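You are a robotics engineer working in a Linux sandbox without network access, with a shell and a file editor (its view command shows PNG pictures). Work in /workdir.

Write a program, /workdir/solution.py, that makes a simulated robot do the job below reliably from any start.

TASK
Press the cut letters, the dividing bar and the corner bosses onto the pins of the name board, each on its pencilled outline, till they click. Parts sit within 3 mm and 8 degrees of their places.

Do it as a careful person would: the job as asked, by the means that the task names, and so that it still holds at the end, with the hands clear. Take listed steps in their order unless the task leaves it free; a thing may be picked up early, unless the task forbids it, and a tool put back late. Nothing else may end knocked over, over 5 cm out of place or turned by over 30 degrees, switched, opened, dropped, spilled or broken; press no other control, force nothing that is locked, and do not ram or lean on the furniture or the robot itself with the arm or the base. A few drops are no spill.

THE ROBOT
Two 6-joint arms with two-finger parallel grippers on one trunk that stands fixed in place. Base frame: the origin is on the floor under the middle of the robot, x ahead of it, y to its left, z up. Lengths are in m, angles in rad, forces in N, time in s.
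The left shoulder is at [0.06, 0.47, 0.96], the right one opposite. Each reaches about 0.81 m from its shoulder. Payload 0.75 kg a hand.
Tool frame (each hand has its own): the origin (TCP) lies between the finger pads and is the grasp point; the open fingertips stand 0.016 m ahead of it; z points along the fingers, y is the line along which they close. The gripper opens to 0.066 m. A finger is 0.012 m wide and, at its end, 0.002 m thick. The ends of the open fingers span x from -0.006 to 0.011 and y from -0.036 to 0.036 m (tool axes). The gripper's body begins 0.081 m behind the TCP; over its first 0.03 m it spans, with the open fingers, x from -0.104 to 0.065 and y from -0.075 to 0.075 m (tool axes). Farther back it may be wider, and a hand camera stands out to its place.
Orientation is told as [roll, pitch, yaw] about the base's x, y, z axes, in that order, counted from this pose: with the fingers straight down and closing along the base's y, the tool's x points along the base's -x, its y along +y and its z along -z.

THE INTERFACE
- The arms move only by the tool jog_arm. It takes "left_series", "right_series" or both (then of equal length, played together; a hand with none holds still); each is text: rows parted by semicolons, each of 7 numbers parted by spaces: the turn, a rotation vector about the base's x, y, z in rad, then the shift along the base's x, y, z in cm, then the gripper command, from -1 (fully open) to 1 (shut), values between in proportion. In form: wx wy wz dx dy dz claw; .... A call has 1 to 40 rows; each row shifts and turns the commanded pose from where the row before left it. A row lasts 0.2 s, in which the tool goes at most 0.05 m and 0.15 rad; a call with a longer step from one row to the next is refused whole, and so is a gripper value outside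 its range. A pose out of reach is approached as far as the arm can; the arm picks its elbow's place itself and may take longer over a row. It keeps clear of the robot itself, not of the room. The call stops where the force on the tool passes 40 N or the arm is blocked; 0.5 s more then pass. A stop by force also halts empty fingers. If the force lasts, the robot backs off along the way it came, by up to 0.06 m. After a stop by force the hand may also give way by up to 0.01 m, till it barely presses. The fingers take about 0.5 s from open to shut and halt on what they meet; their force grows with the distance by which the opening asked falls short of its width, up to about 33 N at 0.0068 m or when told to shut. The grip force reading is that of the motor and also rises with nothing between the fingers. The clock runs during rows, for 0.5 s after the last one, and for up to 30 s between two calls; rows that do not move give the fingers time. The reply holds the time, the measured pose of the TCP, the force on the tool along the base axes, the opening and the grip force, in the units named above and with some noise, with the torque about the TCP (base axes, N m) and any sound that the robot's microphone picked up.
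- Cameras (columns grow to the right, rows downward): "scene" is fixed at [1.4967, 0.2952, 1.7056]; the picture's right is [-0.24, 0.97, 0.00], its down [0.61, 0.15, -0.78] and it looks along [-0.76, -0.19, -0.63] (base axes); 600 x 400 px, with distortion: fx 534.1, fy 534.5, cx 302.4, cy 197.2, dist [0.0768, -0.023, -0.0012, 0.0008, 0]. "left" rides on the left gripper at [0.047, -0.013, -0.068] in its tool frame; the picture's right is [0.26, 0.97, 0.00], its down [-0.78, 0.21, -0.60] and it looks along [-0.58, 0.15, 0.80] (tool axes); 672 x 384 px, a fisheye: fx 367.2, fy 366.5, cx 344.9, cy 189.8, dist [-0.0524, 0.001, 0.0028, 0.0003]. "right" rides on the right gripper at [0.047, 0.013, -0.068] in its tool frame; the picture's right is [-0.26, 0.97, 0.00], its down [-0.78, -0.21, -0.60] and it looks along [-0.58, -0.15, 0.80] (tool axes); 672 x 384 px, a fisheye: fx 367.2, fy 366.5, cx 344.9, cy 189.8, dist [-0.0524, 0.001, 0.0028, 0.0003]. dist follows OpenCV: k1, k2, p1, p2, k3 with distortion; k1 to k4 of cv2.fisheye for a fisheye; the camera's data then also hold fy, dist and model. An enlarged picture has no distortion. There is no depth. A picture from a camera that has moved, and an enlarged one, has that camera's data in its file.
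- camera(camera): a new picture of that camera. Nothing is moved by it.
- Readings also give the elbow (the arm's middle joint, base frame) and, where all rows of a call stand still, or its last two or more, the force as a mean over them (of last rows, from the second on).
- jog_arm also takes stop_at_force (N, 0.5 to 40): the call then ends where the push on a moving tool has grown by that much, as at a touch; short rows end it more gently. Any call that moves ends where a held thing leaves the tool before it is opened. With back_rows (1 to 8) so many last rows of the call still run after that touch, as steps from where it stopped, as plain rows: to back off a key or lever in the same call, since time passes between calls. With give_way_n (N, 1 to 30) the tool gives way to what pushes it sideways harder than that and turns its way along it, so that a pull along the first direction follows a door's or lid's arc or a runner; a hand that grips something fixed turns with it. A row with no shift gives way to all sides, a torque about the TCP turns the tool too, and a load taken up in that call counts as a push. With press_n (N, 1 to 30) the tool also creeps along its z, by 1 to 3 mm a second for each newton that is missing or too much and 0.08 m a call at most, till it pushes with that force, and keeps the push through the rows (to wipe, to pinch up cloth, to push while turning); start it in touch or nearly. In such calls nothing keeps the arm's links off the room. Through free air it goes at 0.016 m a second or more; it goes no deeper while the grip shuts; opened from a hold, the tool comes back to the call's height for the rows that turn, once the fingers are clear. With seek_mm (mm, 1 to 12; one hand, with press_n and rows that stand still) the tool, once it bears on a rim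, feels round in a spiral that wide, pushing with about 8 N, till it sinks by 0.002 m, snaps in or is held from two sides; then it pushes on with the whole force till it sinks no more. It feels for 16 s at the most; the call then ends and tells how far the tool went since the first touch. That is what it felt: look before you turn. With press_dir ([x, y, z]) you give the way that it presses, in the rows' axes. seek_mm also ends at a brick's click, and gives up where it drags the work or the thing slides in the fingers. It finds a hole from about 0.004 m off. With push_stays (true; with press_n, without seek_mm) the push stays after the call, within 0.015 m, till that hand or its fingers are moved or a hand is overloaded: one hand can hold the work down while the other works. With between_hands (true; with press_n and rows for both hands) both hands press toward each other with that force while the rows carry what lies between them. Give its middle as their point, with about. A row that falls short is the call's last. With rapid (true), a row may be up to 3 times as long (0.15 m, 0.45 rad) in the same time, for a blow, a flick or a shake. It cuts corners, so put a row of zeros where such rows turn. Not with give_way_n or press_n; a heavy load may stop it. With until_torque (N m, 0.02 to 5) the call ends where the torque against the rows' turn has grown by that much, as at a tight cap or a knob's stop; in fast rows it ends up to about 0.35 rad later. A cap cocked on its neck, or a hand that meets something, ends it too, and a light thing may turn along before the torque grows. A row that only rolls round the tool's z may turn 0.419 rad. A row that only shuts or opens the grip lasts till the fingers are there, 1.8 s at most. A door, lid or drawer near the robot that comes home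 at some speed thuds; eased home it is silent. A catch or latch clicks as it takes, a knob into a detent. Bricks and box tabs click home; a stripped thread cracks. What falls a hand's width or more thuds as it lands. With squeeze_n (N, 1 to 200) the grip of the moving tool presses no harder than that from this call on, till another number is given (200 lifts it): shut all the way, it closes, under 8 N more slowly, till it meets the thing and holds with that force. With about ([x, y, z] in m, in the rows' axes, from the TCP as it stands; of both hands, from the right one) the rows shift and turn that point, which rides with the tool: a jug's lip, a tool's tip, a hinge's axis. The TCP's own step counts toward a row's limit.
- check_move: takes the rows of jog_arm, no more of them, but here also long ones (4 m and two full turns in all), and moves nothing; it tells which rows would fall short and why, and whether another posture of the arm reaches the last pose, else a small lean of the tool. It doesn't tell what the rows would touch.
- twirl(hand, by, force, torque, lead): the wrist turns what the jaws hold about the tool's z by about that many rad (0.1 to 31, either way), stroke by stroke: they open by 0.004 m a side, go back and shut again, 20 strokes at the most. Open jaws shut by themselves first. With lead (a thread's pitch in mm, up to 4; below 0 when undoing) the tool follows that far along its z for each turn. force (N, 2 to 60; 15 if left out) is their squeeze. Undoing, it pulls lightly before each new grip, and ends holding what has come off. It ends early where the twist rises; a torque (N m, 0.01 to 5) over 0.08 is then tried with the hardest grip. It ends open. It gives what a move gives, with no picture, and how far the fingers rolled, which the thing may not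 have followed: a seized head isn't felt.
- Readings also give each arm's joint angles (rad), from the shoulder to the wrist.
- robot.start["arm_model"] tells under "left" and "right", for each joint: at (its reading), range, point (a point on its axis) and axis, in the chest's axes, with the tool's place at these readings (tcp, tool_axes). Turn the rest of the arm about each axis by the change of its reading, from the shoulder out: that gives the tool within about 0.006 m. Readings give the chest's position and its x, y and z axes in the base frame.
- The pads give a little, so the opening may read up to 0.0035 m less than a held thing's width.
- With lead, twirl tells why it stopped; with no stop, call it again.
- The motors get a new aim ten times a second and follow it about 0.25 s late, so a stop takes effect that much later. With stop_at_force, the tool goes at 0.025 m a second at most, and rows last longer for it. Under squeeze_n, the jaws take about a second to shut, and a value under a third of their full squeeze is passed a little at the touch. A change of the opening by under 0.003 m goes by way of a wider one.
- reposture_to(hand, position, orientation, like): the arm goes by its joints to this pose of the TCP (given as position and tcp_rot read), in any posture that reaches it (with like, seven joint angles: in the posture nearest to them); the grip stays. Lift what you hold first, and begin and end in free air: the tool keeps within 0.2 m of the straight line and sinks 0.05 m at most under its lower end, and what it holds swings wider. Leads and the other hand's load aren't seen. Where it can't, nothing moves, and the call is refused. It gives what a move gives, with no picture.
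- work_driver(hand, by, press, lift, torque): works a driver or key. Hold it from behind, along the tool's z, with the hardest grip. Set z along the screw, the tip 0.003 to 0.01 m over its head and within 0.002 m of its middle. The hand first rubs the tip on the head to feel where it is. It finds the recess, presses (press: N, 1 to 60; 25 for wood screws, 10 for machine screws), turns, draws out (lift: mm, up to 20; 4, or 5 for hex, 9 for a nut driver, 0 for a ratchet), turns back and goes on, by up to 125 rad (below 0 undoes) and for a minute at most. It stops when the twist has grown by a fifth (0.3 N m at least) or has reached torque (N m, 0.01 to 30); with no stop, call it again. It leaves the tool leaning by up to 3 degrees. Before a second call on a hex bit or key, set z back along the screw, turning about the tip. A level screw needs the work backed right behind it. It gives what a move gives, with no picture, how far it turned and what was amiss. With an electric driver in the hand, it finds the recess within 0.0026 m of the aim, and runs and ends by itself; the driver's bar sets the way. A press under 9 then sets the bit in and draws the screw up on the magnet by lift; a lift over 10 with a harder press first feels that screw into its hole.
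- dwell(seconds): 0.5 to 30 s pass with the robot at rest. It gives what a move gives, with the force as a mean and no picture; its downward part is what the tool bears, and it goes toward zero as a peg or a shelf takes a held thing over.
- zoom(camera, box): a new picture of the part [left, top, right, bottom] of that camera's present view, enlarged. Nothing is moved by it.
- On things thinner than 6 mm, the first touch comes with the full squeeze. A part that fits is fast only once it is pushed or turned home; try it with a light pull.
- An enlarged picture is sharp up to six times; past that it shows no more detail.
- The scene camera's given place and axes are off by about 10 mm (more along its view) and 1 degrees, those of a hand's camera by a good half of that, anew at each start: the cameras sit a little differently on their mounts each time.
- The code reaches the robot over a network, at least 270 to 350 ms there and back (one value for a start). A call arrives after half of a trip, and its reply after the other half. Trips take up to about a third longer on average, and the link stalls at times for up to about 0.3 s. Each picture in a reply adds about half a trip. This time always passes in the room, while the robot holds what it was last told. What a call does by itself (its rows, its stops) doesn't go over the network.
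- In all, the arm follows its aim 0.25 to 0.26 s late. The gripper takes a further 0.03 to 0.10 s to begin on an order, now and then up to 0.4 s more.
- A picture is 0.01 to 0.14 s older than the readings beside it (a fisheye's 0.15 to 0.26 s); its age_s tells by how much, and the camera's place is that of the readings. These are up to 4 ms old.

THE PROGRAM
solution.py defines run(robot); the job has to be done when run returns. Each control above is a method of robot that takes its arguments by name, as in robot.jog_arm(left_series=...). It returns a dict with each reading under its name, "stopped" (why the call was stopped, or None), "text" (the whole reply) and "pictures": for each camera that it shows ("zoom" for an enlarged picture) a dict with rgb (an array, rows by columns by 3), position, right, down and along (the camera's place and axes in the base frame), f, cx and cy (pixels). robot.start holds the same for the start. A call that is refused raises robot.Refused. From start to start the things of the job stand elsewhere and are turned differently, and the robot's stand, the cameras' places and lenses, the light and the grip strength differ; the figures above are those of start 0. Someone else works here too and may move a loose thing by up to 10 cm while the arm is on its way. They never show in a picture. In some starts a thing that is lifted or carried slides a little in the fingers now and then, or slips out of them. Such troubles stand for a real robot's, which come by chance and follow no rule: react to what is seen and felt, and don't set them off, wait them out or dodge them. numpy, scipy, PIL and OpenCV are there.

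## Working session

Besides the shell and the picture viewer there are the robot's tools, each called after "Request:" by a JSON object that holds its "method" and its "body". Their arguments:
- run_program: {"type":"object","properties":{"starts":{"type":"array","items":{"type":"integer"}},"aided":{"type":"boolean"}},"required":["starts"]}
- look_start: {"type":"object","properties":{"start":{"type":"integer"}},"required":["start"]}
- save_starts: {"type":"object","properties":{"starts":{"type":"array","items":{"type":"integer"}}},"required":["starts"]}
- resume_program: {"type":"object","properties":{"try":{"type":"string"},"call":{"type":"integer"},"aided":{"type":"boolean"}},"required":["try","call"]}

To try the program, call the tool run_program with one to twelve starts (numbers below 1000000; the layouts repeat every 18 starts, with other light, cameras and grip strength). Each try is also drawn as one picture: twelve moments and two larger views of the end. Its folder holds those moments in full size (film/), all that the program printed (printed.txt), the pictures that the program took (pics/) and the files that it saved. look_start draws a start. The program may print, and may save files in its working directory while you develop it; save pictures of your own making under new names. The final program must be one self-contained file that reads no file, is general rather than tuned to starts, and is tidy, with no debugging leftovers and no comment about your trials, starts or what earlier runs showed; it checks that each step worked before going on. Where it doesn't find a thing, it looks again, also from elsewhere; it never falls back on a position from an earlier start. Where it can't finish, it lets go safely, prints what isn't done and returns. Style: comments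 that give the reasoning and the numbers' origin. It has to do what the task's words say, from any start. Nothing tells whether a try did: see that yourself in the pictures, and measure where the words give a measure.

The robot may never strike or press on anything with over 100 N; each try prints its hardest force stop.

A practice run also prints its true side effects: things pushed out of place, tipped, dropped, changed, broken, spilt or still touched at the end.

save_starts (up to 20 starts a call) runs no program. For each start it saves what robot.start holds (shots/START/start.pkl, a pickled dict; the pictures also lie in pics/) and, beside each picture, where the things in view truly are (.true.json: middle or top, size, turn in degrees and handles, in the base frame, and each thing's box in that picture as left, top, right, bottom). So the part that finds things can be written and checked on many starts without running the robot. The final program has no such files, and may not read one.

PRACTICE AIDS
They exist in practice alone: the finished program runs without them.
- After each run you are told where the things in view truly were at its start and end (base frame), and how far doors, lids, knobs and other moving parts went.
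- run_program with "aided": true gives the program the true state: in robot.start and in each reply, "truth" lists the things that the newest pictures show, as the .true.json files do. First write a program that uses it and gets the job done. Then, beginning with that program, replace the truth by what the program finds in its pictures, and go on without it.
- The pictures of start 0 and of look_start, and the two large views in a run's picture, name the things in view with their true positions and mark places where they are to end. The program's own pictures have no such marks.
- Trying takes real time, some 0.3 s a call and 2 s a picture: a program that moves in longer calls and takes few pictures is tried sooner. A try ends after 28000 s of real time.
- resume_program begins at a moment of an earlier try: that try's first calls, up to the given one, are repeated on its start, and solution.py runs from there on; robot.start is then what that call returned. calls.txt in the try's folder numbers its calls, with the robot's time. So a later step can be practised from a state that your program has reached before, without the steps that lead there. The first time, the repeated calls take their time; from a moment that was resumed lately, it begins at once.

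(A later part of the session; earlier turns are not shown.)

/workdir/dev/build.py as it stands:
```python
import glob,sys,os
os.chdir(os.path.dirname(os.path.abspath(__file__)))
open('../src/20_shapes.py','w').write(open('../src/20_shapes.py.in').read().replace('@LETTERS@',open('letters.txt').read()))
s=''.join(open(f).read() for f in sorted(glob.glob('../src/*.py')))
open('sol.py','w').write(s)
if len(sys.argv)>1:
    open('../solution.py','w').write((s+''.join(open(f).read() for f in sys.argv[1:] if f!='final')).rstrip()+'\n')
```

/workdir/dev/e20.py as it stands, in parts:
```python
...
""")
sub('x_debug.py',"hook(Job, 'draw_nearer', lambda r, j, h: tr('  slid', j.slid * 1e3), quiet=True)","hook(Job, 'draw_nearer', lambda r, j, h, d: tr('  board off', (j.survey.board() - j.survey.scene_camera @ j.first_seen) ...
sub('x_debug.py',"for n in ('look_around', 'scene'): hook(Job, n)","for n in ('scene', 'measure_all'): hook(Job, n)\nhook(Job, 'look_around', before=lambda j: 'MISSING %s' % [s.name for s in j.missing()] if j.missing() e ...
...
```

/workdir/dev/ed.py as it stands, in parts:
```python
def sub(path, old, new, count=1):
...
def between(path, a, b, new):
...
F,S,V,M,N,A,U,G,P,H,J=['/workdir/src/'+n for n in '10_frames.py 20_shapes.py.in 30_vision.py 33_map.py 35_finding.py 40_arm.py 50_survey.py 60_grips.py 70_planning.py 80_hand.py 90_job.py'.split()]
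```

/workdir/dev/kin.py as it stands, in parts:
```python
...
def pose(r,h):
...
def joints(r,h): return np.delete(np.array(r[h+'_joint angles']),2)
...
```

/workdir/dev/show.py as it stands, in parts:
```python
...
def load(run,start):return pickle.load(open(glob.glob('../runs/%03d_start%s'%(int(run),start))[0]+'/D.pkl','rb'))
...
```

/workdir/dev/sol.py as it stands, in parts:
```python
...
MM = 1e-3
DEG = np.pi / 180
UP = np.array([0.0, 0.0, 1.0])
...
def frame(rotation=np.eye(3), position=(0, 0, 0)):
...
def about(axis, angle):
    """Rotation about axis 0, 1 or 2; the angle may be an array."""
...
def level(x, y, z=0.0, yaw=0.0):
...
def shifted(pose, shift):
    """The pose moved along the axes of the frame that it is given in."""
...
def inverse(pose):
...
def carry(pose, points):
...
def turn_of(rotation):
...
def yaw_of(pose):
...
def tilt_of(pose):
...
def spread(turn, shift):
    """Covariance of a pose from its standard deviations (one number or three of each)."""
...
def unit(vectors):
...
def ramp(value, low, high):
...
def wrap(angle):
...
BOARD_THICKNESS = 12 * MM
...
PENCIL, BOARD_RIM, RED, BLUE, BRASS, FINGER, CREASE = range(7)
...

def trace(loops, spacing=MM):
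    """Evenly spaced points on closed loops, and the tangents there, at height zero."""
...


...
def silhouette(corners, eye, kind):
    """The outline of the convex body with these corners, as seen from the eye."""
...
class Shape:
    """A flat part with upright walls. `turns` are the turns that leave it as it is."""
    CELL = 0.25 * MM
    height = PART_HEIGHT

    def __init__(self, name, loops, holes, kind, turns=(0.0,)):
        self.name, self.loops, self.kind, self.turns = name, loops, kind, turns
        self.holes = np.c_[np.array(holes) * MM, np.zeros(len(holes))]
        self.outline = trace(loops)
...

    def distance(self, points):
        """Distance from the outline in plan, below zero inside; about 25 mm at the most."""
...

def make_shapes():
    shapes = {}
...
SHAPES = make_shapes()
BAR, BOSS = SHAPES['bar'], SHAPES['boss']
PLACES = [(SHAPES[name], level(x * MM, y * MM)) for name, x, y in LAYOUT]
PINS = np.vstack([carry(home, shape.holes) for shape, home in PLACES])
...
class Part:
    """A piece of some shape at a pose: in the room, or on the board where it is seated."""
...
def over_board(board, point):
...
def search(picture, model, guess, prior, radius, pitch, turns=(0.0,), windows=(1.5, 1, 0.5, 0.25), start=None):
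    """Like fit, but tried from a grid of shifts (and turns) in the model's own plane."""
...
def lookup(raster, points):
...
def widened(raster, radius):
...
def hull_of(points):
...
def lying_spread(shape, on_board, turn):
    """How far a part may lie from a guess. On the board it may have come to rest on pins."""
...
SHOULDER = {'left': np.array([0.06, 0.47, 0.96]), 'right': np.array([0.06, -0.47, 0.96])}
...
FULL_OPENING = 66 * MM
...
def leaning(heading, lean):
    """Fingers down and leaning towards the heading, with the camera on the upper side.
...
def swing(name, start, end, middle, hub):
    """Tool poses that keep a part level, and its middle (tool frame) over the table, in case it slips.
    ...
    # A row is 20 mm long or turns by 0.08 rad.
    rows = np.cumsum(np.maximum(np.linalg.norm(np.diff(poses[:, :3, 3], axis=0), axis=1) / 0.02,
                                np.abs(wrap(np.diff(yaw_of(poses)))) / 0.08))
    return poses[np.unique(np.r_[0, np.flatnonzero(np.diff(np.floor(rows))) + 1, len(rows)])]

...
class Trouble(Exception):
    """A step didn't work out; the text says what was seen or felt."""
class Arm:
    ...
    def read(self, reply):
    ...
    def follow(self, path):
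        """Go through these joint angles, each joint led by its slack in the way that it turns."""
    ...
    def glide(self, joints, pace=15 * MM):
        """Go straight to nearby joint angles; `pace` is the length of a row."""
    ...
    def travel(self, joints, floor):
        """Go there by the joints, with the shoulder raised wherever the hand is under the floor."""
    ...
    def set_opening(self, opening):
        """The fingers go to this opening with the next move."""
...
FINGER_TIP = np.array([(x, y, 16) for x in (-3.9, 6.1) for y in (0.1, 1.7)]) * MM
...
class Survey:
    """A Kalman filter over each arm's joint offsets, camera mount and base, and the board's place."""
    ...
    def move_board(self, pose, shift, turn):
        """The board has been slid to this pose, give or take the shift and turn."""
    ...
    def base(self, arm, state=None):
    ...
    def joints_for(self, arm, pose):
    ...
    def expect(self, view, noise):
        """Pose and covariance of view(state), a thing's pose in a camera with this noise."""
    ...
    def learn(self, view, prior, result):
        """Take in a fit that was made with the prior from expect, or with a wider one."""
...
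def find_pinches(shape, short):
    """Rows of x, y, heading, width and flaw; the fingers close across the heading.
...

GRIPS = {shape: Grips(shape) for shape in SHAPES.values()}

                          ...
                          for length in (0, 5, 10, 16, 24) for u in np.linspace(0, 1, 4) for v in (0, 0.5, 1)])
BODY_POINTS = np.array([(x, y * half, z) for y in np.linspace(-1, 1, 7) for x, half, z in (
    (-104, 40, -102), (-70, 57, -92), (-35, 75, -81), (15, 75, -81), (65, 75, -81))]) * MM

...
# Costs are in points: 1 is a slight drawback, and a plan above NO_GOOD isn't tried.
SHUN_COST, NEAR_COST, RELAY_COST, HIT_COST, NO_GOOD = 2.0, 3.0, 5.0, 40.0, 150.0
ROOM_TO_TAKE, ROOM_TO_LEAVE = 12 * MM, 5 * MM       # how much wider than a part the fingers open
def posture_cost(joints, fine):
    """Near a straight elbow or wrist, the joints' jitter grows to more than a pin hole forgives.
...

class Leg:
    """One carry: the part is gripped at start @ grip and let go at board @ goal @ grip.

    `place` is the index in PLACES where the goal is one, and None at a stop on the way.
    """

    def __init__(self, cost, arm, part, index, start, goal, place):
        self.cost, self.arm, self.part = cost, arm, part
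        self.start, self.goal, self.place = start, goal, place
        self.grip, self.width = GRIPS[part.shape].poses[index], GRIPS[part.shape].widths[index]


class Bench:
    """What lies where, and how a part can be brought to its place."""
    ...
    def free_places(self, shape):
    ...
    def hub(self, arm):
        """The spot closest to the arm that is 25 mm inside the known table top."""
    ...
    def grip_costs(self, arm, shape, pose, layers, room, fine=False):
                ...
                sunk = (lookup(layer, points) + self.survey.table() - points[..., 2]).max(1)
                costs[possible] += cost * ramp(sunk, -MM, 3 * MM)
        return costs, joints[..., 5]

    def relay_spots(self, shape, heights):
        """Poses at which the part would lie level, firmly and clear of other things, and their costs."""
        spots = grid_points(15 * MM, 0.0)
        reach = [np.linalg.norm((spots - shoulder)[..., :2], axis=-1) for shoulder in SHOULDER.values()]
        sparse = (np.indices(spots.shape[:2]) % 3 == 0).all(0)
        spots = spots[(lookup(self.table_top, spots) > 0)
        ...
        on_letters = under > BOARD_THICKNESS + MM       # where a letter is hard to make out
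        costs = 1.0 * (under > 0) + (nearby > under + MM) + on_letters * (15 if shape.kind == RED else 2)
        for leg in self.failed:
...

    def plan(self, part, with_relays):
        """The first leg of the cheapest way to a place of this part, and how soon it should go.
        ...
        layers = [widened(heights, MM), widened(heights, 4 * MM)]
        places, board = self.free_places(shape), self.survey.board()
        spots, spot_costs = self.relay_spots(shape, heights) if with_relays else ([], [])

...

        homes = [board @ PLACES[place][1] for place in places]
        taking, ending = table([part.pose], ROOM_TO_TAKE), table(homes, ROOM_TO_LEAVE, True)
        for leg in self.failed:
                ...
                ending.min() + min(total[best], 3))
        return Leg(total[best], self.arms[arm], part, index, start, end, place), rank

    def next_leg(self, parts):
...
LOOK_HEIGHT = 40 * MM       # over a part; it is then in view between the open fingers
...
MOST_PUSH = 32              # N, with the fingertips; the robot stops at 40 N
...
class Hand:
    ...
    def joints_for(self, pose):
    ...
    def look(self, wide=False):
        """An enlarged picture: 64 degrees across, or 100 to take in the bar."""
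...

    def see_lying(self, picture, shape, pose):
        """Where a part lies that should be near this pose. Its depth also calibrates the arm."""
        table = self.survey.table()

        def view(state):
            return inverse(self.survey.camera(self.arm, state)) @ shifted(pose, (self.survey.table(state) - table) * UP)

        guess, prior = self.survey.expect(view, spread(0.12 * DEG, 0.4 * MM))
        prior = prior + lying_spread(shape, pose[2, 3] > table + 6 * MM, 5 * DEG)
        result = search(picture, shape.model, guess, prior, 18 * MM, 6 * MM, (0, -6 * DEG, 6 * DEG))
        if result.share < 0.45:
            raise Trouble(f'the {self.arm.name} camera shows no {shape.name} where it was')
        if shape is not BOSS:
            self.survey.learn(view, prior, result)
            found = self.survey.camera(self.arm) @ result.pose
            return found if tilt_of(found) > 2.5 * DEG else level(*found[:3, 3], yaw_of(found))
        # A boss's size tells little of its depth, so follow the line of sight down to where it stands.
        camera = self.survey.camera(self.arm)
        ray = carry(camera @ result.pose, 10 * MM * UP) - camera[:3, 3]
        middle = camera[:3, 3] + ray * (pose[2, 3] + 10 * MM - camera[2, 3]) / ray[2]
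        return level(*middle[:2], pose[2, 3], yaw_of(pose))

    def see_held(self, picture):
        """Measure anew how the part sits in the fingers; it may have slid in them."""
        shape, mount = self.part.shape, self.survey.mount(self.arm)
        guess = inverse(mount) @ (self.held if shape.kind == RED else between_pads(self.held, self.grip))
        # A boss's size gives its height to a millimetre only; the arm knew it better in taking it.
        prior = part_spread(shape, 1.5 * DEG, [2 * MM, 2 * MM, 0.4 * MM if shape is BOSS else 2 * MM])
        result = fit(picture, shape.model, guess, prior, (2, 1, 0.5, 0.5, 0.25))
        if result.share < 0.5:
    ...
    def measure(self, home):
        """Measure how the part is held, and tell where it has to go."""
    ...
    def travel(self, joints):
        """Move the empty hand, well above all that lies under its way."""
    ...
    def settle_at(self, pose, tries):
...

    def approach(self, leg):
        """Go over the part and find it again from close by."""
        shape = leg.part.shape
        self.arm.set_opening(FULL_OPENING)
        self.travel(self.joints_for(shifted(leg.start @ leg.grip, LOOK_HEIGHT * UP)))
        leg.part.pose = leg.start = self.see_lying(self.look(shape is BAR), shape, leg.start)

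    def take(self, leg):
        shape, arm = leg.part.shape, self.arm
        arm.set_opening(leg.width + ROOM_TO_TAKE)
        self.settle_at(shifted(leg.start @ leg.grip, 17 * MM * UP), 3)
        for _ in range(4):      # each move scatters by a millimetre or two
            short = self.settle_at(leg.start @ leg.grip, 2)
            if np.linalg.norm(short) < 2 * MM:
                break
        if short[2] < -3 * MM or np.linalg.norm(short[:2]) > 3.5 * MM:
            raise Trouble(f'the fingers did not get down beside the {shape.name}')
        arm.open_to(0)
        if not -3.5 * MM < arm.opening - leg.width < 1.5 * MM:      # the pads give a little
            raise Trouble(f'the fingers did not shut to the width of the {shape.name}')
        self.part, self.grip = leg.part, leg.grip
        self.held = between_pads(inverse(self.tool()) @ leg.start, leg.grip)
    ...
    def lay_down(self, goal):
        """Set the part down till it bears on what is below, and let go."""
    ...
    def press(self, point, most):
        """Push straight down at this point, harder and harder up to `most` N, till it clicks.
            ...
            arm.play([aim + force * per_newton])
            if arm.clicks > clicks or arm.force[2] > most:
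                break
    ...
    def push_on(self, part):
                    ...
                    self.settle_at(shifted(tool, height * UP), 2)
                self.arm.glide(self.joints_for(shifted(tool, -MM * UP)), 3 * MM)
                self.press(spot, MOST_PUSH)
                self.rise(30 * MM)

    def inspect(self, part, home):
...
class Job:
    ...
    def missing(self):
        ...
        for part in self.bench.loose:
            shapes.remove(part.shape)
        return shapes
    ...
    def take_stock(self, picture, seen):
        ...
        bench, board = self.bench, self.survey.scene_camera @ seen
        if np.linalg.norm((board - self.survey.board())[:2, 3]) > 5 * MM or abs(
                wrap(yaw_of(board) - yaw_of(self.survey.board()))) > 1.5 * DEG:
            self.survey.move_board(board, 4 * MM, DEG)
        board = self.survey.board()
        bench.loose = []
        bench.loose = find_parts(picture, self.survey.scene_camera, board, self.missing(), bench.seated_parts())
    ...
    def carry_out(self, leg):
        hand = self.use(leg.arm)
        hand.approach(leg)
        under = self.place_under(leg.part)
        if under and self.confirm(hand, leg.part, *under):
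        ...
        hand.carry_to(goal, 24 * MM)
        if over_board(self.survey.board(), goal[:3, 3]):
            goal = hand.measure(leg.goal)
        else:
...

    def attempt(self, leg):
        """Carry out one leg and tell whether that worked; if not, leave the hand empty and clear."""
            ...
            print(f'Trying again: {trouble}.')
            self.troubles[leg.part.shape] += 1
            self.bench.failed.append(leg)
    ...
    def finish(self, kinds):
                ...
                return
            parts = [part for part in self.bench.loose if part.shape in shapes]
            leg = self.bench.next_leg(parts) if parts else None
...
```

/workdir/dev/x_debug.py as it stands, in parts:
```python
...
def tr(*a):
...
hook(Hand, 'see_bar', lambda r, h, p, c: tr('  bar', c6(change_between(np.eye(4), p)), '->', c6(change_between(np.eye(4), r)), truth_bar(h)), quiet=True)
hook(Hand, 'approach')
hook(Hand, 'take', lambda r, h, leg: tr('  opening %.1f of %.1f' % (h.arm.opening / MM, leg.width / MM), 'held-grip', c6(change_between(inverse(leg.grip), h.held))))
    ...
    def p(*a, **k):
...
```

```bash
cd /workdir; for d in runs/0{16,17,18,19,23,27}_start*; do [ -f $d/trace.txt ] && awk -v d=${d#runs/} '/=====/{leg=$1" "$4" "$5" p"$9; st=""} /^ *[0-9]+ +(take|carry_to|line_up|thread_on|lay_down|release)/{st=$2} /left the tool|left the fingers|thud|in the fingers/{if(leg!=last)print d, leg, st, $1, substr($0,index($0,$2),60); last=leg}' $d/trace.txt; done
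```

```text
016_start24 1026 left na p1 carry_to 1043 HEARD None STOP stopped in row 7 (left hand): the held thing
016_start28 271 left la p5 carry_to 293 HEARD None STOP stopped in row 11 (left hand): the held thin
016_start28 304 left aa p0 carry_to 357 !! carry_to the aa has left the fingers
016_start28 1920 left bar p8 carry_to 1958 !! carry_to the bar has left the fingers
018_start28 701 left boss p10 line_up 760 !! line_up the left camera shows no boss in the fingers
018_start28 794 left boss p10 line_up 851 !! line_up the left camera shows no boss in the fingers
019_start40 114 right ni pNone carry_to 174 HEARD thud STOP stopped in row 40 (right hand): the held thi
019_start46 929 left ni p4 carry_to 970 HEARD None STOP stopped in row 11 (left hand): the held thin
019_start47 688 left na p1 carry_to 720 HEARD None STOP stopped in row 11 (left hand): the held thin
019_start47 870 left na p1 carry_to 888 !! carry_to the na has left the fingers
023_start46 793 left ni p4 carry_to 825 HEARD None STOP stopped in row 7 (left hand): the held thing
027_start53 109 right aa pNone carry_to 170 HEARD None STOP stopped in row 2 (right hand): the held thin
```

```bash
cd /workdir; cat src/30_vision.py | sed -n 60,190p; cat src/35_finding.py | sed -n 75,224p
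```

```text
def brassiness(c):
    return (c[..., 1] - c[..., 2]) / (c[..., 1] + c[..., 2] + 20)


def paleness(c):
    return c.min(-1) / (c.max(-1) + 15)


def plausibility(kind, inner, outer):
    """How well the colours on the two sides of an edge suit its kind (0 to 1)."""
    bright_in, bright_out = inner.mean(-1), outer.mean(-1)
    if kind == PENCIL:
        return (ramp(np.minimum(paleness(inner), paleness(outer)), 0.5, 0.65)
                * ramp(np.minimum(bright_in, bright_out), 65, 90))
    if kind == BOARD_RIM:
        return (ramp(paleness(inner), 0.5, 0.65) * ramp(bright_in - bright_out, 5, 25)
                * ramp(paleness(inner) - paleness(outer), 0.02, 0.12))
    if kind == BRASS:
        return ramp(brassiness(inner) - brassiness(outer), 0.03, 0.15)
    if kind == FINGER:
        return ramp(bright_out - bright_in, 8, 30) * ramp(-inner.max(-1), -150, -110)
    glare = ramp(inner.min(-1), 130, 180) * ramp(inner[..., 2] - outer[..., 2], 10, 40)
    if kind == RED:
        return np.maximum(ramp(redness(inner) - redness(outer), 0.02, 0.1), 0.6 * glare)
    if kind == BLUE:
        return np.maximum(ramp(blueness(inner) - blueness(outer), 0.03, 0.12), 0.6 * glare)
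    # CREASE: a top face meets its own wall or a hole, both darker and of the part's colour.
    return (ramp(bright_in - bright_out, 2, 10)
            * ramp(np.maximum(redness(outer), blueness(outer)), 0.08, 0.2))


def edge_candidates(picture, pixels, normals, kinds, step):
    """The four likeliest edges along each normal: their offsets (pixels) and weights."""
    ticks = np.arange(-30, 31)
    colours = picture.colours(pixels[:, None] + (normals * step[:, None])[:, None] * ticks[:, None])
    inside = ndimage.minimum_filter1d(np.isfinite(colours[..., 0]), 11, axis=1)
    colours = np.nan_to_num(colours)
    light = ndimage.gaussian_filter1d(colours.mean(-1), 4, axis=1) + 25
    slope = ndimage.gaussian_filter1d(colours, 1.8, axis=1, order=1) * 4.5
    grey = slope.mean(-1, keepdims=True)
    # Shadows change brightness only, so a change of hue counts for more.
    strength = np.sqrt(0.5 * grey[..., 0] ** 2 + ((slope - grey) ** 2).sum(-1)) / light
    line, brass = kinds == PENCIL, kinds == BRASS
    strength[line] = ndimage.gaussian_filter1d(colours[line].mean(-1), 2, axis=1,
                                               order=2) * 40 / light[line]
    strength[brass] = ndimage.gaussian_filter1d(-brassiness(colours[brass]), 1.8, axis=1,
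                                                order=1) * 7
    before, after = np.roll(strength, 1, 1), np.roll(strength, -1, 1)
    weight = ((strength > before) & (strength >= after) & inside) * ramp(strength, 0.05, 0.25)
    weight[:, :5] = weight[:, -5:] = 0
    for kind in np.unique(kinds):
        rows, gap = kinds == kind, 5 if kind == PENCIL else 4
        weight[rows] *= plausibility(kind, np.roll(colours[rows], gap, 1),
                                     np.roll(colours[rows], -gap, 1))
    offset = ticks + (after - before) / (2 * np.maximum(2 * strength - before - after, 1e-6))
    best = np.argsort(-weight, axis=1)[:, :4]
    return (np.take_along_axis(offset, best, 1) * step[:, None],
            np.take_along_axis(weight, best, 1))


class Fit:
    """A model's pose in a camera's frame, its covariance, and the edges (mm) that bear it out."""

    def __init__(self, pose, cov, found, expected):
        self.pose, self.cov, self.found = pose, cov, found
        self.share = found / max(expected, 1)


def fit(picture, model, guess, prior, windows=(2, 1, 0.5, 0.25), start=None, stride=1):
    """Fit the pose of a model, near a guess whose covariance is `prior`.

    model(pose) gives the edges in view as rows of point, tangent and kind. Each edge point is
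    drawn to the picture's edges within a window (mm) that narrows from pass to pass, so clutter
    first averages out and is then left out.
    """
    pose = guess if start is None else start
    stiffness = np.linalg.inv(prior)
    information, found, expected = stiffness, 0.0, 0
    for window in windows:
        edges = model(pose)[::stride]
        if window > 0.6:
            edges = edges[edges[:, 6] != CREASE]
        seen = carry(pose, edges[:, :3])
        keep = picture.holds(picture.project(seen)) & (seen[:, 2] > 0.02)
        edges, seen = edges[keep], seen[keep]
        if len(edges) < 6:
            return Fit(pose, prior, 0.0, 0)
        pixels, scale = picture.project(seen), picture.f / seen[:, 2]
        along = unit(picture.project(carry(pose, edges[:, :3] + 1e-4 * edges[:, 3:6])) - pixels)
        normals = np.c_[-along[:, 1], along[:, 0]]
        push = np.c_[normals, -(normals * seen[:, :2]).sum(1) / seen[:, 2]] * scale[:, None]
        push = push @ pose[:3, :3]
        jacobian = np.c_[np.cross(edges[:, :3], push), push]
        sigma = np.maximum(window * MM * scale, 0.7)
        step = np.maximum(np.maximum(sigma / 9, 0.5), 0.11 * MM * scale * (edges[:, 6] == PENCIL))
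        offsets, weights = edge_candidates(picture, pixels, normals, edges[:, 6], step)
        away, change = change_between(guess, pose), np.zeros(6)
        for _ in range(5):
            near = weights * np.exp(
                -0.5 * ((offsets - (jacobian @ change)[:, None]) / sigma[:, None]) ** 2)
            mass = near.sum(1) + 1e-9
            # Neighbouring points err alike, so each counts as if it were a whole window off.
            trust = mass / (mass + 0.2) / sigma ** 2 * stride
            information = jacobian.T @ (jacobian * trust[:, None]) + stiffness
            change = np.linalg.solve(information, jacobian.T @ (
                trust * (near * offsets).sum(1) / mass) - stiffness @ away)
        pose = pose @ nudge(change)
        found, expected = np.minimum(mass, 1).sum() * stride, len(edges) * stride
    return Fit(pose, np.linalg.inv(information), found, expected)


def search(picture, model, guess, prior, radius, pitch, turns=(0.0,), windows=(1.5, 1, 0.5, 0.25), start=None):
    """Like fit, but tried from a grid of shifts (and turns) in the model's own plane."""
    ticks = np.arange(-round(radius / pitch), round(radius / pitch) + 1) * pitch
    middle = guess if start is None else start
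    starts = [middle @ level(x, y, 0, turn) for x in ticks for y in ticks for turn in turns
              if np.hypot(x, y) <= radius + pitch / 2]
    edges = model(guess)
    stride = max(1, len(edges) // 150)
    rough = [fit(picture, lambda _: edges, guess, prior, (pitch / MM / 2, 1.2), pose, stride)
             for pose in starts]
    rough.sort(key=lambda result: -result.found)
    fine = [fit(picture, model, guess, prior, windows, result.pose) for result in rough[:4]]
    return max(fine, key=lambda result: result.found)


            hull = onto_plane(picture, camera, cv2.convexHull(contour)[:, 0], camera[2, 3] - 1)
            middle, (a, b), angle = cv2.minAreaRect(np.float32(hull[:, :2]))
            length, width = max(a, b), min(a, b)
            flaw = (1 - cv2.contourArea(np.float32(hull[:, :2])) / (a * b)
                    + abs(width / length - BOARD_HALF[1] / BOARD_HALF[0]))
            centre = camera[:3, 3] + np.r_[middle - camera[:2, 3], -1] * 2 * BOARD_HALF[0] / length
            reach = min(np.linalg.norm(centre - shoulder) for shoulder in SHOULDER.values())
            if flaw < 0.2 and reach < 0.9 and centre[0] > 0.2:
                guesses.append((flaw, level(*centre, (angle + 90 * (b > a)) * DEG)))
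    return [pose for _, pose in sorted(guesses, key=lambda guess: guess[0])]


def find_board(picture, camera, guesses, seated=()):
    """The board's pose in the camera's frame, or None. The pencil lines tell its two ends apart."""
    fits = [fit(picture, board_model(seated), inverse(camera) @ guess @ level(0, 0, 0, turn),
                spread([1.5 * DEG, 1.5 * DEG, 2 * DEG], 30 * MM), (8, 4, 2, 1, 0.5))
            for guess in guesses for turn in (0, np.pi)]
    best = max(fits, key=lambda result: result.found, default=None)
    return best.pose if best and best.share > 0.55 else None


class TopView:
    """A picture thrown onto a level plane of the bench; rows run along x and columns along y."""
    CELL = 1.5 * MM

    def __init__(self, picture, camera, height):
        self.points = grid_points(self.CELL, height)
        seen = carry(inverse(camera), self.points)
        pixels = picture.project(seen)
        self.valid = picture.holds(pixels) & (seen[..., 2] > 0.02)
        self.rgb = np.nan_to_num(picture.colours(pixels))

    def blur(self, values, size):
        return cv2.GaussianBlur(np.float32(values), (0, 0), size / self.CELL)

    def features(self, kind):
        """Where parts of this colour may lie, the direction of the edges there, and the colour.

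        Glare can turn a top face white, so whiter patches count too where they are as thin as a part.
        """
        hue = redness(self.rgb) if kind == RED else blueness(self.rgb) + 0.1
        white = ndimage.grey_closing(self.rgb.min(-1), 3)
        glare = ramp(white / (ndimage.grey_opening(white, int(20 * MM / self.CELL)) + 10), 1.1, 1.6)
        coloured = np.maximum(ramp(hue, 0.12, 0.25), 0.8 * glare * (white > 70)) * self.valid
        solid = ndimage.binary_opening(coloured > 0.5)
        near = ndimage.binary_dilation(solid, iterations=int(14 * MM / self.CELL))
        along_x, along_y = (ndimage.gaussian_filter(self.rgb, (0.7, 0.7, 0), order=order)
                            for order in ((1, 0, 0), (0, 1, 0)))
        energy = (along_x ** 2 + along_y ** 2).sum(-1) + (0.05 * self.rgb.mean(-1) + 3) ** 2
        edge = near * ndimage.binary_erosion(self.valid, iterations=2) / energy
        patches = [box for box in ndimage.find_objects(ndimage.label(near)[0])
                   if solid[box].sum() * self.CELL ** 2 > (8 * MM) ** 2]
        return patches, self.blur(np.dstack([(along_x ** 2 - along_y ** 2).sum(-1) * edge,
                                             2 * (along_x * along_y).sum(-1) * edge,
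                                             coloured - 0.5 * self.valid]), MM)

    def peaks(self, scores, turns, count):
        """Rows of x, y, yaw and score at the highest local maxima."""
        top = (scores == ndimage.maximum_filter(scores, int(14 * MM / self.CELL))) & (scores > 0)
        rows = np.c_[self.points[top][:, :2], turns[top], scores[top]]
        return rows[np.argsort(-rows[:, 3])[:count]]


def stencil(shape, turn):
    """Weights for the three features of a top view, for a part turned like this."""
    reach = int(shape.radius / TopView.CELL) + 2
    weights = np.zeros((2 * reach + 1, 2 * reach + 1, 3), np.float32)
    outline = moved(of_kind(shape.outline, shape.kind), level(0, 0, 0, turn))
    doubled = 2 * np.arctan2(outline[:, 4], outline[:, 3])
    row, column = np.int32(np.round(outline[:, :2] / TopView.CELL) + reach).T
    np.add.at(weights, (row, column), -np.c_[np.cos(doubled), np.sin(doubled), 0 * doubled] / len(row))
    grid = (np.moveaxis(np.indices(weights.shape[:2]), 0, -1) - reach) * TopView.CELL
    inside = shape.distance(grid @ about(2, turn)[:2, :2]) < 0
    weights[..., 2] = 0.5 * inside / inside.sum()
    return weights


def outline_guesses(view, patches, features, shape, count):
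    """Likely places of a flat part; a clear match scores about 1."""
    turns = np.arange(0, 2 * np.pi / len(shape.turns), 3.5 * MM / shape.radius)
    stencils = [stencil(shape, turn) for turn in turns]
    reach = len(stencils[0]) // 2
    features = np.pad(features, ((reach, reach), (reach, reach), (0, 0)))
    best, best_turn = np.zeros(view.valid.shape), np.zeros(view.valid.shape)
    for rows, columns in patches:
        patch = features[rows.start:rows.stop + 2 * reach, columns.start:columns.stop + 2 * reach]
        scores = np.array([cv2.matchTemplate(patch, one, cv2.TM_CCORR) for one in stencils])
        best[rows, columns], best_turn[rows, columns] = scores.max(0), turns[scores.argmax(0)]
    return view.peaks(best, best_turn, count)


def boss_guesses(view, count):
    """Spots of a boss's size that are brassier than all around them; a clear one scores about 1."""
    brass = np.where(view.valid, brassiness(view.rgb) - 0.5 * np.maximum(redness(view.rgb), 0), 0)
    middle, fine = view.blur(brass, 4 * MM), view.blur(brass, 2.5 * MM)
    around = np.sort([np.roll(fine, np.int32(shift / view.CELL), (0, 1))
                      for shift in ellipse(22 * MM, 22 * MM, 12)], axis=0)
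    return view.peaks(3 * (middle - around[-3]) * view.valid, 0 * middle, count)


def overlap(part, other):
    """Whether two parts would stand in each other."""
    points = carry(inverse(other.pose) @ part.pose, part.shape.outline[:, :3])
    return (np.linalg.norm(part.pose[:2, 3] - other.pose[:2, 3]) < 15 * MM
            or (other.shape.distance(points) < -MM).mean() > 0.05)


def find_parts(picture, camera, board, wanted, known):
    """Parts of the wanted shapes, besides the known ones. The best matches get their places first."""
    for part in known:
        picture.cover(carry(inverse(camera) @ part.pose, part.shape.corners))
    table, eye = board[2, 3] - BOARD_THICKNESS, camera[:3, 3]
    tops = TopView(picture, camera, table + PART_HEIGHT)
    features = {kind: tops.features(kind) for kind in {shape.kind for shape in wanted} - {BRASS}}
    candidates = []
    for shape in dict.fromkeys(wanted):
        count = wanted.count(shape) + 5
        if shape is BOSS:
            guesses = boss_guesses(TopView(picture, camera, table + 4 * MM), count)
        else:
            guesses = outline_guesses(tops, *features[shape.kind], shape, count)
        for x, y, yaw, score in guesses:
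            # One that lies on the board is higher up the line of sight; a letter may rest on pins.
            foot = np.array([x, y, table])
            raised = foot + (eye - foot) * (BOARD_THICKNESS + 3 * MM * (shape is not BOSS)) / (eye[2] - table)
            on_board = over_board(board, raised)
            result = fit(picture, shape.model, inverse(camera) @ level(*(raised if on_board else foot), yaw),
                         lying_spread(shape, on_board, 20 * DEG),
                         (5, 3, 2, 1, 0.6, 0.6) if shape is BOSS else (2, 1, 0.6, 0.6))
            candidates.append((score + result.share, Part(shape, camera @ result.pose)))
    found, wanted = [], list(wanted)
    for score, part in sorted(candidates, key=lambda candidate: -candidate[0]):
        if score > 1.1 and part.shape in wanted and not any(overlap(part, other)
                                                            for other in found + known):
            found.append(part)
            wanted.remove(part.shape)
    return found


def part_spread(shape, turn, shift):
    """Like spread; but pictures hardly show a boss's turn or the bar's roll, so these are kept."""
    return spread(np.where({BOSS: (0, 0, 0), BAR: (0, 1, 1)}.get(shape, 1), turn, 0.15 * DEG), shift)


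def lying_spread(shape, on_board, turn):
    """How far a part may lie from a guess. On the board it may have come to rest on pins."""
    tilt, height = (6 * DEG, 5 * MM) if on_board else (1.5 * DEG, MM)
    return part_spread(shape, [tilt, tilt, turn], [8 * MM, 8 * MM, 0.5 * MM if shape is BOSS else height])
```

```bash
cd /workdir/dev; cat ../src/10_frames.py | sed -n 1,106p | grep -A6 "def turn_of\|def tilt_of\|def yaw_of\|def level\|def frame\|def shifted"; grep -n -A8 "def hull_of" ../src/33_map.py; sed -n 1,16p ../src/10_frames.py
```

```text
def frame(rotation=np.eye(3), position=(0, 0, 0)):
    rotation, position = np.asarray(rotation), np.asarray(position)
    pose = np.zeros(np.broadcast_shapes(rotation.shape[:-2], position.shape[:-1]) + (4, 4))
    pose[..., :3, :3], pose[..., :3, 3], pose[..., 3, 3] = rotation, position, 1
    return pose


--
def level(x, y, z=0.0, yaw=0.0):
    return frame(about(2, yaw), (x, y, z))


def shifted(pose, shift):
    """The pose moved along the axes of the frame that it is given in."""
    return frame(pose[..., :3, :3], pose[..., :3, 3] + shift)


def inverse(pose):
    back = np.swapaxes(pose[..., :3, :3], -1, -2)
--
def turn_of(rotation):
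    return Rotation.from_matrix(rotation).as_rotvec()


def turned(vector):
    return Rotation.from_rotvec(vector).as_matrix()

--
def yaw_of(pose):
    return np.arctan2(pose[..., 1, 0], pose[..., 0, 0])


def tilt_of(pose):
    return np.arccos(np.clip(pose[2, 2], -1, 1))


def nudge(change):
    return frame(turned(change[:3]), change[3:])

33:def hull_of(points):
34-    return points[cv2.convexHull(np.float32(points[:, :2]), returnPoints=False)[:, 0]]
35-
36-
37-def map_clutter(picture, camera, board, parts, table_top):
38-    """How high other things stand over the table at the most.
39-
40-    What hasn't the colour of the known table top is some thing. It can't reach higher than where
41-    its column still falls inside that patch of the picture. Patches on the robot's side are floor.
import contextlib
import itertools

import cv2
import numpy as np
from scipy import ndimage
from scipy.spatial.transform import Rotation

MM = 1e-3
DEG = np.pi / 180
UP = np.array([0.0, 0.0, 1.0])


# ---------------------------------------------------------------------------------------------
# Frames. A pose is a 4 x 4 matrix; a small change of one is [turn (3), shift (3)] in its own axes.
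# ---------------------------------------------------------------------------------------------
```

```bash
cd /workdir/dev; python3 - <<'E'
from ed import *
# --- shapes
sub(S,'''    """A flat part with upright walls. `turns` are the turns that leave it as it is."""
''','''    """A flat part with upright walls. `turns` are the turns that leave it as it is."""
''')
sub(S,'''        self.holes = np.c_[''','''        self.upright = self
        self.holes = np.c_[''')
sub(S,'''def make_shapes():''','''class Toppled(Shape):
    """A boss that has fallen on its side, with its hole towards +x."""
    height = 19 * MM
    BOSS_POSE = frame(about(1, -np.pi / 2), np.array([6.5, 0, 9.5]) * MM)

    def __init__(self, boss):
        corners = carry(self.BOSS_POSE, boss.corners)
        super().__init__('toppled boss', [hull_of(corners)[:, :2]], [(0, 0)], BRASS)
        self.corners, self.upright = corners, boss

    def edges(self, eye):
        return silhouette(self.corners, eye, BRASS)


def make_shapes():''')
sub(S,"BAR, BOSS = SHAPES['bar'], SHAPES['boss']\n","BAR, BOSS, TOPPLED = SHAPES['bar'], SHAPES['boss'], Toppled(SHAPES['boss'])\n")
sub(M,'''def hull_of(points):
    return points[cv2.convexHull(np.float32(points[:, :2]), returnPoints=False)[:, 0]]


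''','')
sub(S,'''def trace(loops''','''def hull_of(points):
    return points[cv2.convexHull(np.float32(points[:, :2]), returnPoints=False)[:, 0]]


def trace(loops''')
sub(N,'''    return spread(np.where({BOSS: (0, 0, 0), BAR: (0, 1, 1)}.get(shape, 1), turn, 0.15 * DEG), shift)
''','''    shown = {BOSS: (0, 0, 0), TOPPLED: (0, 0, 1), BAR: (0, 1, 1)}.get(shape, 1)
    return spread(np.where(shown, turn, 0.15 * DEG), shift)
''')
sub(N,"0.5 * MM if shape is BOSS else height])","0.5 * MM if shape.kind == BRASS else height])")
# --- grips
sub(G,"for shape in SHAPES.values()}","for shape in (*SHAPES.values(), TOPPLED)}")
sub(G,'''BODY_POINTS = np.array([(x, y * half, z) for y in np.linspace(-1, 1, 7) for x, half, z in (
    (-104, 40, -102), (-70, 57, -92), (-35, 75, -81), (15, 75, -81), (65, 75, -81))]) * MM''','''BODY_POINTS = np.array([(x, y * half, z) for y in np.linspace(-1, 1, 7) for x, half, z in (
    (-104, 40, -102), (-70, 57, -92), (-35, 75, -81), (15, 75, -81), (65, 75, -81), (65, 35, -55))]) * MM''')
# --- swing: rows by the whole turn
sub(A,'''    rows = np.cumsum(np.maximum(np.linalg.norm(np.diff(poses[:, :3, 3], axis=0), axis=1) / 0.02,
                                np.abs(wrap(np.diff(yaw_of(poses)))) / 0.08))
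''','''    steps = inverse(poses[:-1]) @ poses[1:]
    rows = np.cumsum(np.maximum(np.linalg.norm(steps[:, :3, 3], axis=1) / 0.02,
                                np.linalg.norm(turn_of(steps[:, :3, :3]), axis=1) / 0.08))
''')
# --- planning
between(P,'class Leg:','class Bench:','''class Leg:
    """One carry: the part is gripped at start @ grip and let go at board @ goal @ grip.

    `place` is the index in PLACES where the goal is one, and None at a stop on the way. With a
    `width` of 0 the part isn't pinched but dragged.
    """

    def __init__(self, cost, arm, part, grip, width, start, goal, place):
        self.cost, self.arm, self.part, self.grip, self.width = cost, arm, part, grip, width
        self.start, self.goal, self.place = start, goal, place


''')
sub(P,"SHUN_COST, NEAR_COST, RELAY_COST, HIT_COST, NO_GOOD = 2.0, 3.0, 5.0, 40.0, 150.0","SHUN_COST, NEAR_COST, RELAY_COST, DRAG_COST, HIT_COST, NO_GOOD = 2.0, 3.0, 5.0, 12.0, 40.0, 150.0")
sub(P,'''                costs[possible] += cost * ramp(sunk, -MM, 3 * MM)
        return costs, joints[..., 5]
''','''                costs[possible] += cost * ramp(sunk, -MM, 3 * MM)
            costs[possible] += np.where(points[..., 2].min(1) < self.survey.table() - 10 * MM, np.inf, 0)
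        if fine and shape is BOSS:      # leaning far out over a corner, the fingers hide the board's rim
            board = self.survey.board()
            outwards = board[:3, :2] @ unit(np.sign(carry(inverse(board), pose[:3, 3])[:2]))
            costs += 8 * ramp(tools[..., :3, 2] @ outwards, 0.5, 0.58)
        return costs, joints[..., 5]
''')
sub(P,"on_letters * (15 if shape.kind == RED else 2)","on_letters * (2 if shape in (BAR, BOSS) else 15)")
sub(P,'''    def plan(self, part, with_relays):''','''    def ends(self, part):
        """The free places of a part, and their poses; a toppled boss is stood up where it lies.

        It is let go 20 degrees short of upright, from where it drops onto its base.
        """
        if part.shape is TOPPLED:
            stood = frame(about(1, -20 * DEG), 3.3 * MM * UP) @ inverse(TOPPLED.BOSS_POSE)
            return [None] * 18, [part.pose @ level(0, 0, 0, turn * 20 * DEG) @ stood for turn in range(18)]
        places = self.free_places(part.shape)
        return places, [self.survey.board() @ PLACES[place][1] for place in places]

    def plan_drag(self, part, heights):
        """Shut fingertips on the near end of a flat part can draw it towards a shoulder."""
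        shape, layer, legs = part.shape, widened(heights, 3 * MM), []
        tops = carry(part.pose, shape.underside[shape.distance(shape.underside) < -3 * MM] + shape.height * UP)
        before = sum(leg.width == 0 and leg.part.shape is shape for leg in self.failed)
        for arm, side, length in itertools.product(self.arms, (-0.35, 0.35), (40 * MM, 20 * MM)):
            way = unit((SHOULDER[arm.name] - part.pose[:3, 3]) * (1, 1, 0))
            rotation = leaning(np.arctan2(-way[1], -way[0]) + side, 39 * DEG)
            tool = frame(rotation, tops[(tops @ way).argmax()] - rotation @ FINGER_TIP[0])
            points = np.vstack([carry(part.pose, shape.underside) + MM * UP, carry(tool, BODY_POINTS) - 8 * MM * UP])
            points = points + np.array([[[0.5]], [[1]]]) * length * way
            hit = (lookup(layer, points) + self.survey.table() > points[..., 2]).any()
            cost = DRAG_COST * (1 + before) + posture_cost(self.survey.joints_for(arm, tool), False) + HIT_COST * hit
            legs.append(Leg(cost - length / (20 * MM), arm, part, inverse(part.pose) @ tool, 0, part.pose,
                            inverse(self.survey.board()) @ shifted(part.pose, length * way), None))
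        return min(legs, key=lambda leg: leg.cost)

    def plan(self, part, with_relays):''')
sub(P,'''        places, board = self.free_places(shape), self.survey.board()
''','''        (places, homes), board = self.ends(part), self.survey.board()
''')
sub(P,'''        homes = [board @ PLACES[place][1] for place in places]
''','')
sub(P,'''        return Leg(total[best], self.arms[arm], part, index, start, end, place), rank
''','''        leg = Leg(total[best], self.arms[arm], part, GRIPS[shape].poses[index], GRIPS[shape].widths[index],
                  start, end, place)
        drag = self.plan_drag(part, heights) if shape.kind != BRASS else leg
        return drag if drag.cost < taking.min() else leg, rank
''')
# --- hand
between(H,'    def see_lying(','    def see_held(','''    def see_lying(self, picture, shape, pose):
        """The shape and pose of a part that should lie near this pose. Its depth calibrates the arm."""
        table, shape = self.survey.table(), shape.upright

        def view(state):
            rise = self.survey.table(state) - table
            return inverse(self.survey.camera(self.arm, state)) @ shifted(pose, rise * UP)

        guess, prior = self.survey.expect(view, spread(0.12 * DEG, 0.4 * MM))
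        prior = prior + lying_spread(shape, pose[2, 3] > table + 6 * MM, 5 * DEG)
        result = search(picture, shape.model, guess, prior, 18 * MM, 6 * MM, (0, -6 * DEG, 6 * DEG))
        if shape is BOSS:
            toppled = search(picture, TOPPLED.model, result.pose, lying_spread(TOPPLED, False, 3.0), 0, 4 * MM,
                             np.arange(0, 360, 20) * DEG)
            if toppled.share > result.share + 0.05:
                shape, result = TOPPLED, toppled
        if result.share < 0.45:
            raise Trouble(f'the {self.arm.name} camera shows no {shape.name} where it was')
        if shape.kind != BRASS:
            self.survey.learn(view, prior, result)
            found = self.survey.camera(self.arm) @ result.pose
            return shape, found if tilt_of(found) > 2.5 * DEG else level(*found[:3, 3], yaw_of(found))
        # A boss's size tells little of its depth, so follow the line of sight down to where it stands.
        camera = self.survey.camera(self.arm)
        ray = carry(camera @ result.pose, 10 * MM * UP) - camera[:3, 3]
        middle = camera[:3, 3] + ray * (pose[2, 3] + 10 * MM - camera[2, 3]) / ray[2]
        return shape, level(*middle[:2], pose[2, 3], yaw_of(pose if shape is BOSS else camera @ result.pose))

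''')
between(H,'    def approach(','    def take(','''    def approach(self, leg):
        """Go over the part and find it again from close by; tell whether it lies as the leg expects."""
        part, shape, start = leg.part, leg.part.shape, leg.start
        self.arm.set_opening(FULL_OPENING)
        self.travel(self.joints_for(shifted(start @ leg.grip, LOOK_HEIGHT * UP)))
        part.shape, part.pose = self.see_lying(self.look(shape is BAR), shape, start)
        leg.start = part.pose
        return part.shape is shape and abs(yaw_of(inverse(start) @ part.pose)) < 20 * DEG

    def drag(self, leg):
        """Draw a part over the table. The joints give, so aiming 10 mm too low presses with 5 N."""
        start, end = leg.start @ leg.grip, self.survey.board() @ leg.goal @ leg.grip
        self.arm.set_opening(5 * MM)
        for height in (20 * MM, 8 * MM):
            self.settle_at(shifted(start, height * UP), 2)
        way = np.vstack([np.linspace(4 * MM * UP, -10 * MM * UP, 4),
                         np.linspace(0, (end - start)[:3, 3] * (1, 1, 0), 12) - 10 * MM * UP])
        self.arm.follow(self.joints_for(shifted(start, way)))
        self.rise(LOOK_HEIGHT)

''')
sub(H,'''                self.arm.glide(self.joints_for(shifted(tool, -MM * UP)), 3 * MM)
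                self.press(spot, MOST_PUSH)
''','''                self.arm.glide(self.joints_for(shifted(tool, -MM * UP)), 3 * MM)
                if self.arm.clicks == clicks:
                    self.press(spot, MOST_PUSH)
''')
sub(H,"if arm.clicks > clicks or arm.force[2] > most:","if arm.clicks > clicks or arm.force[2] > most or np.linalg.norm(arm.force) > MOST_PUSH:")
# --- job
sub(J,"            shapes.remove(part.shape)","            shapes.remove(part.shape.upright)")
sub(J,'''        hand.approach(leg)
        under''','''        if not hand.approach(leg):
            return
        if leg.width == 0:
            hand.drag(leg)
            raise Trouble(f'the {leg.part.shape.name} could not be pinched and was drawn closer')
        under''')
between(J,"        if over_board(self.survey.board(), goal[:3, 3]):\n            goal = hand","    def attempt(",'''        on_board = over_board(self.survey.board(), goal[:3, 3])
        if leg.part.shape is TOPPLED:       # the next look will tell how it has come to rest
            hand.lay_down(goal)
            leg.part.shape = BOSS
            leg.part.pose = level(*goal[:2, 3], self.survey.table() + on_board * BOARD_THICKNESS)
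        elif on_board:
            hand.lay_down(hand.measure(leg.goal))
        else:
            hand.see_held(hand.look())
            hand.lay_down(goal)

''')
sub(J,"            self.troubles[leg.part.shape] += 1","            self.troubles[leg.part.shape.upright] += 1")
sub(J,"if part.shape in shapes]","if part.shape.upright in shapes]")
sub(J,'''            self.survey.move_board(board, 4 * MM, DEG)
''','''            self.survey.move_board(board, 4 * MM, DEG)
''')
between(J,"        if np.linalg.norm((board - self.survey.board())[:2, 3]) > 5 * MM or abs(","        board = self.survey.board()\n        bench.loose = []",'''        change = inverse(self.survey.board()) @ board
        if np.linalg.norm(change[:2, 3]) > 5 * MM or abs(yaw_of(change)) > 1.5 * DEG:
            self.survey.move_board(board, 4 * MM, DEG)
        if np.linalg.norm(change[:2, 3]) > 25 * MM:     # someone has moved it, so it belongs there now
            self.first_seen = self.first_seen @ change
''')
s=open('x_debug.py').read()
s=s.replace("hook(Hand, 'approach')","hook(Hand, 'approach', lambda r, h, l: r or tr('  REPLAN', l.part.shape.name, l.part.pose[:3, 3] * 1e3, yaw_of(l.part.pose) / DEG))\nhook(Hand, 'drag')")
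open('x_debug.py','w').write(s)
E
python3 build.py; cat > p10.py <<'E'
import pickle,sys,time
from sol import *
np.set_printoptions(suppress=True,linewidth=200,precision=2)
class A:
    def __init__(s,n):s.name=n
print(len(GRIPS[TOPPLED].poses),np.round(find_pinches(TOPPLED,0)[:,2]/DEG))
B,F,H,_,top=pickle.load(open('maps/map28.pkl','rb'))
sv=Survey(None);sv.state[sv.BOARD]=*B[:3,3],yaw_of(B);b=Bench(sv,[A('left'),A('right')])
b.loose=[Part(SHAPES[k],p) for k,p in F];b.clutter=np.float32(H);b.table_top=np.float32(top)
l=b.next_leg([p for p in b.loose if p.shape.name=='ni']);print('ni',l.cost,l.width,l.arm.name,(sv.board()@l.goal)[:3,3]*1e3,sv.joints_for(l.arm,l.start@l.grip))
b.loose=[p for p in b.loose if p.shape is BOSS]
for part in b.loose[:]:
    p0=part.pose;o='%s'%(p0[:2,3]*1e3);t0=time.time()
    for yaw in np.arange(0,360,45):
        part.shape=TOPPLED;part.pose=level(*p0[:3,3],yaw*DEG)
        leg=b.next_leg([part]);a,z=leg.start@leg.grip,sv.board()@leg.goal@leg.grip
        path=swing(leg.arm.name,shifted(a,.046*UP),shifted(z,.04*UP),inverse(leg.grip)[:3,3],b.hub(leg.arm));q=sv.joints_for(leg.arm,path)
        o+=' %s%s%.0f(%.0f>%.0f n%d j%.2f p%.1f)'%(leg.arm.name[0],'=' if tilt_of(leg.goal)>1 else '>',leg.cost,180-tilt_of(a)/DEG,180-tilt_of(z)/DEG,len(path),np.abs(np.diff(q,axis=0)).max(),q[:,4].min())
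    part.shape=BOSS;part.pose=p0;print(o,'%.0fs'%(time.time()-t0))
E
python3 p10.py
```

```text
309 [  0.   5.  10.  15.  80.  85.  90.  95. 100. 125. 130. 135. 140. 145. 150. 155. 170. 175. 180. 185. 190. 260. 265. 270. 275. 280. 305. 310. 315. 320. 325. 330. 335. 350. 355.]
ni 25.266648842325566 0.052919069409487145 left [408.85 273.35 752.  ] [0.58 1.18 0.79 0.52 0.52 2.41]
[381.04 512.07] l>5(30>30 n28 j0.07 p0.6) l=0(35>35 n52 j0.23 p0.3) l=0(30>40 n44 j0.27 p0.3) l=0(30>40 n36 j0.23 p0.4) l=0(30>40 n25 j0.21 p0.6) l=0(30>40 n32 j0.21 p0.5) l=0(30>40 n17 j0.15 p0.7) l=0(30>40 n19 j0.16 p0.6) 17s
[454.92 467.64] l>5(30>30 n28 j0.07 p0.6) l=0(30>40 n22 j0.16 p0.5) l=0(30>40 n40 j0.23 p0.4) l=0(30>40 n32 j0.19 p0.5) l=0(30>40 n25 j0.19 p0.6) l=0(30>40 n32 j0.20 p0.5) l=0(30>40 n17 j0.12 p0.8) l=0(30>40 n22 j0.16 p0.5) 17s
[ 570.45 -100.05] r=0(24>46 n28 j0.10 p0.8) r=2(30>40 n32 j0.11 p0.6) r=1(30>40 n25 j0.10 p0.8) r>5(30>30 n20 j0.16 p0.6) r>5(30>30 n63 j0.10 p0.6) r>6(30>30 n33 j0.10 p0.8) r>5(30>30 n17 j0.11 p0.8) r>6(30>30 n29 j0.09 p1.0) 74s
[394.99 -42.37] r=0(30>40 n44 j0.22 p0.5) r=1(24>46 n32 j0.10 p0.5) r=0(30>40 n48 j0.21 p0.5) r=0(30>40 n19 j0.12 p0.9) r>5(30>30 n28 j0.09 p0.6) r>5(30>30 n24 j0.06 p1.4) l=0(30>40 n28 j0.10 p0.7) r=0(30>40 n36 j0.20 p0.6) 33s
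```

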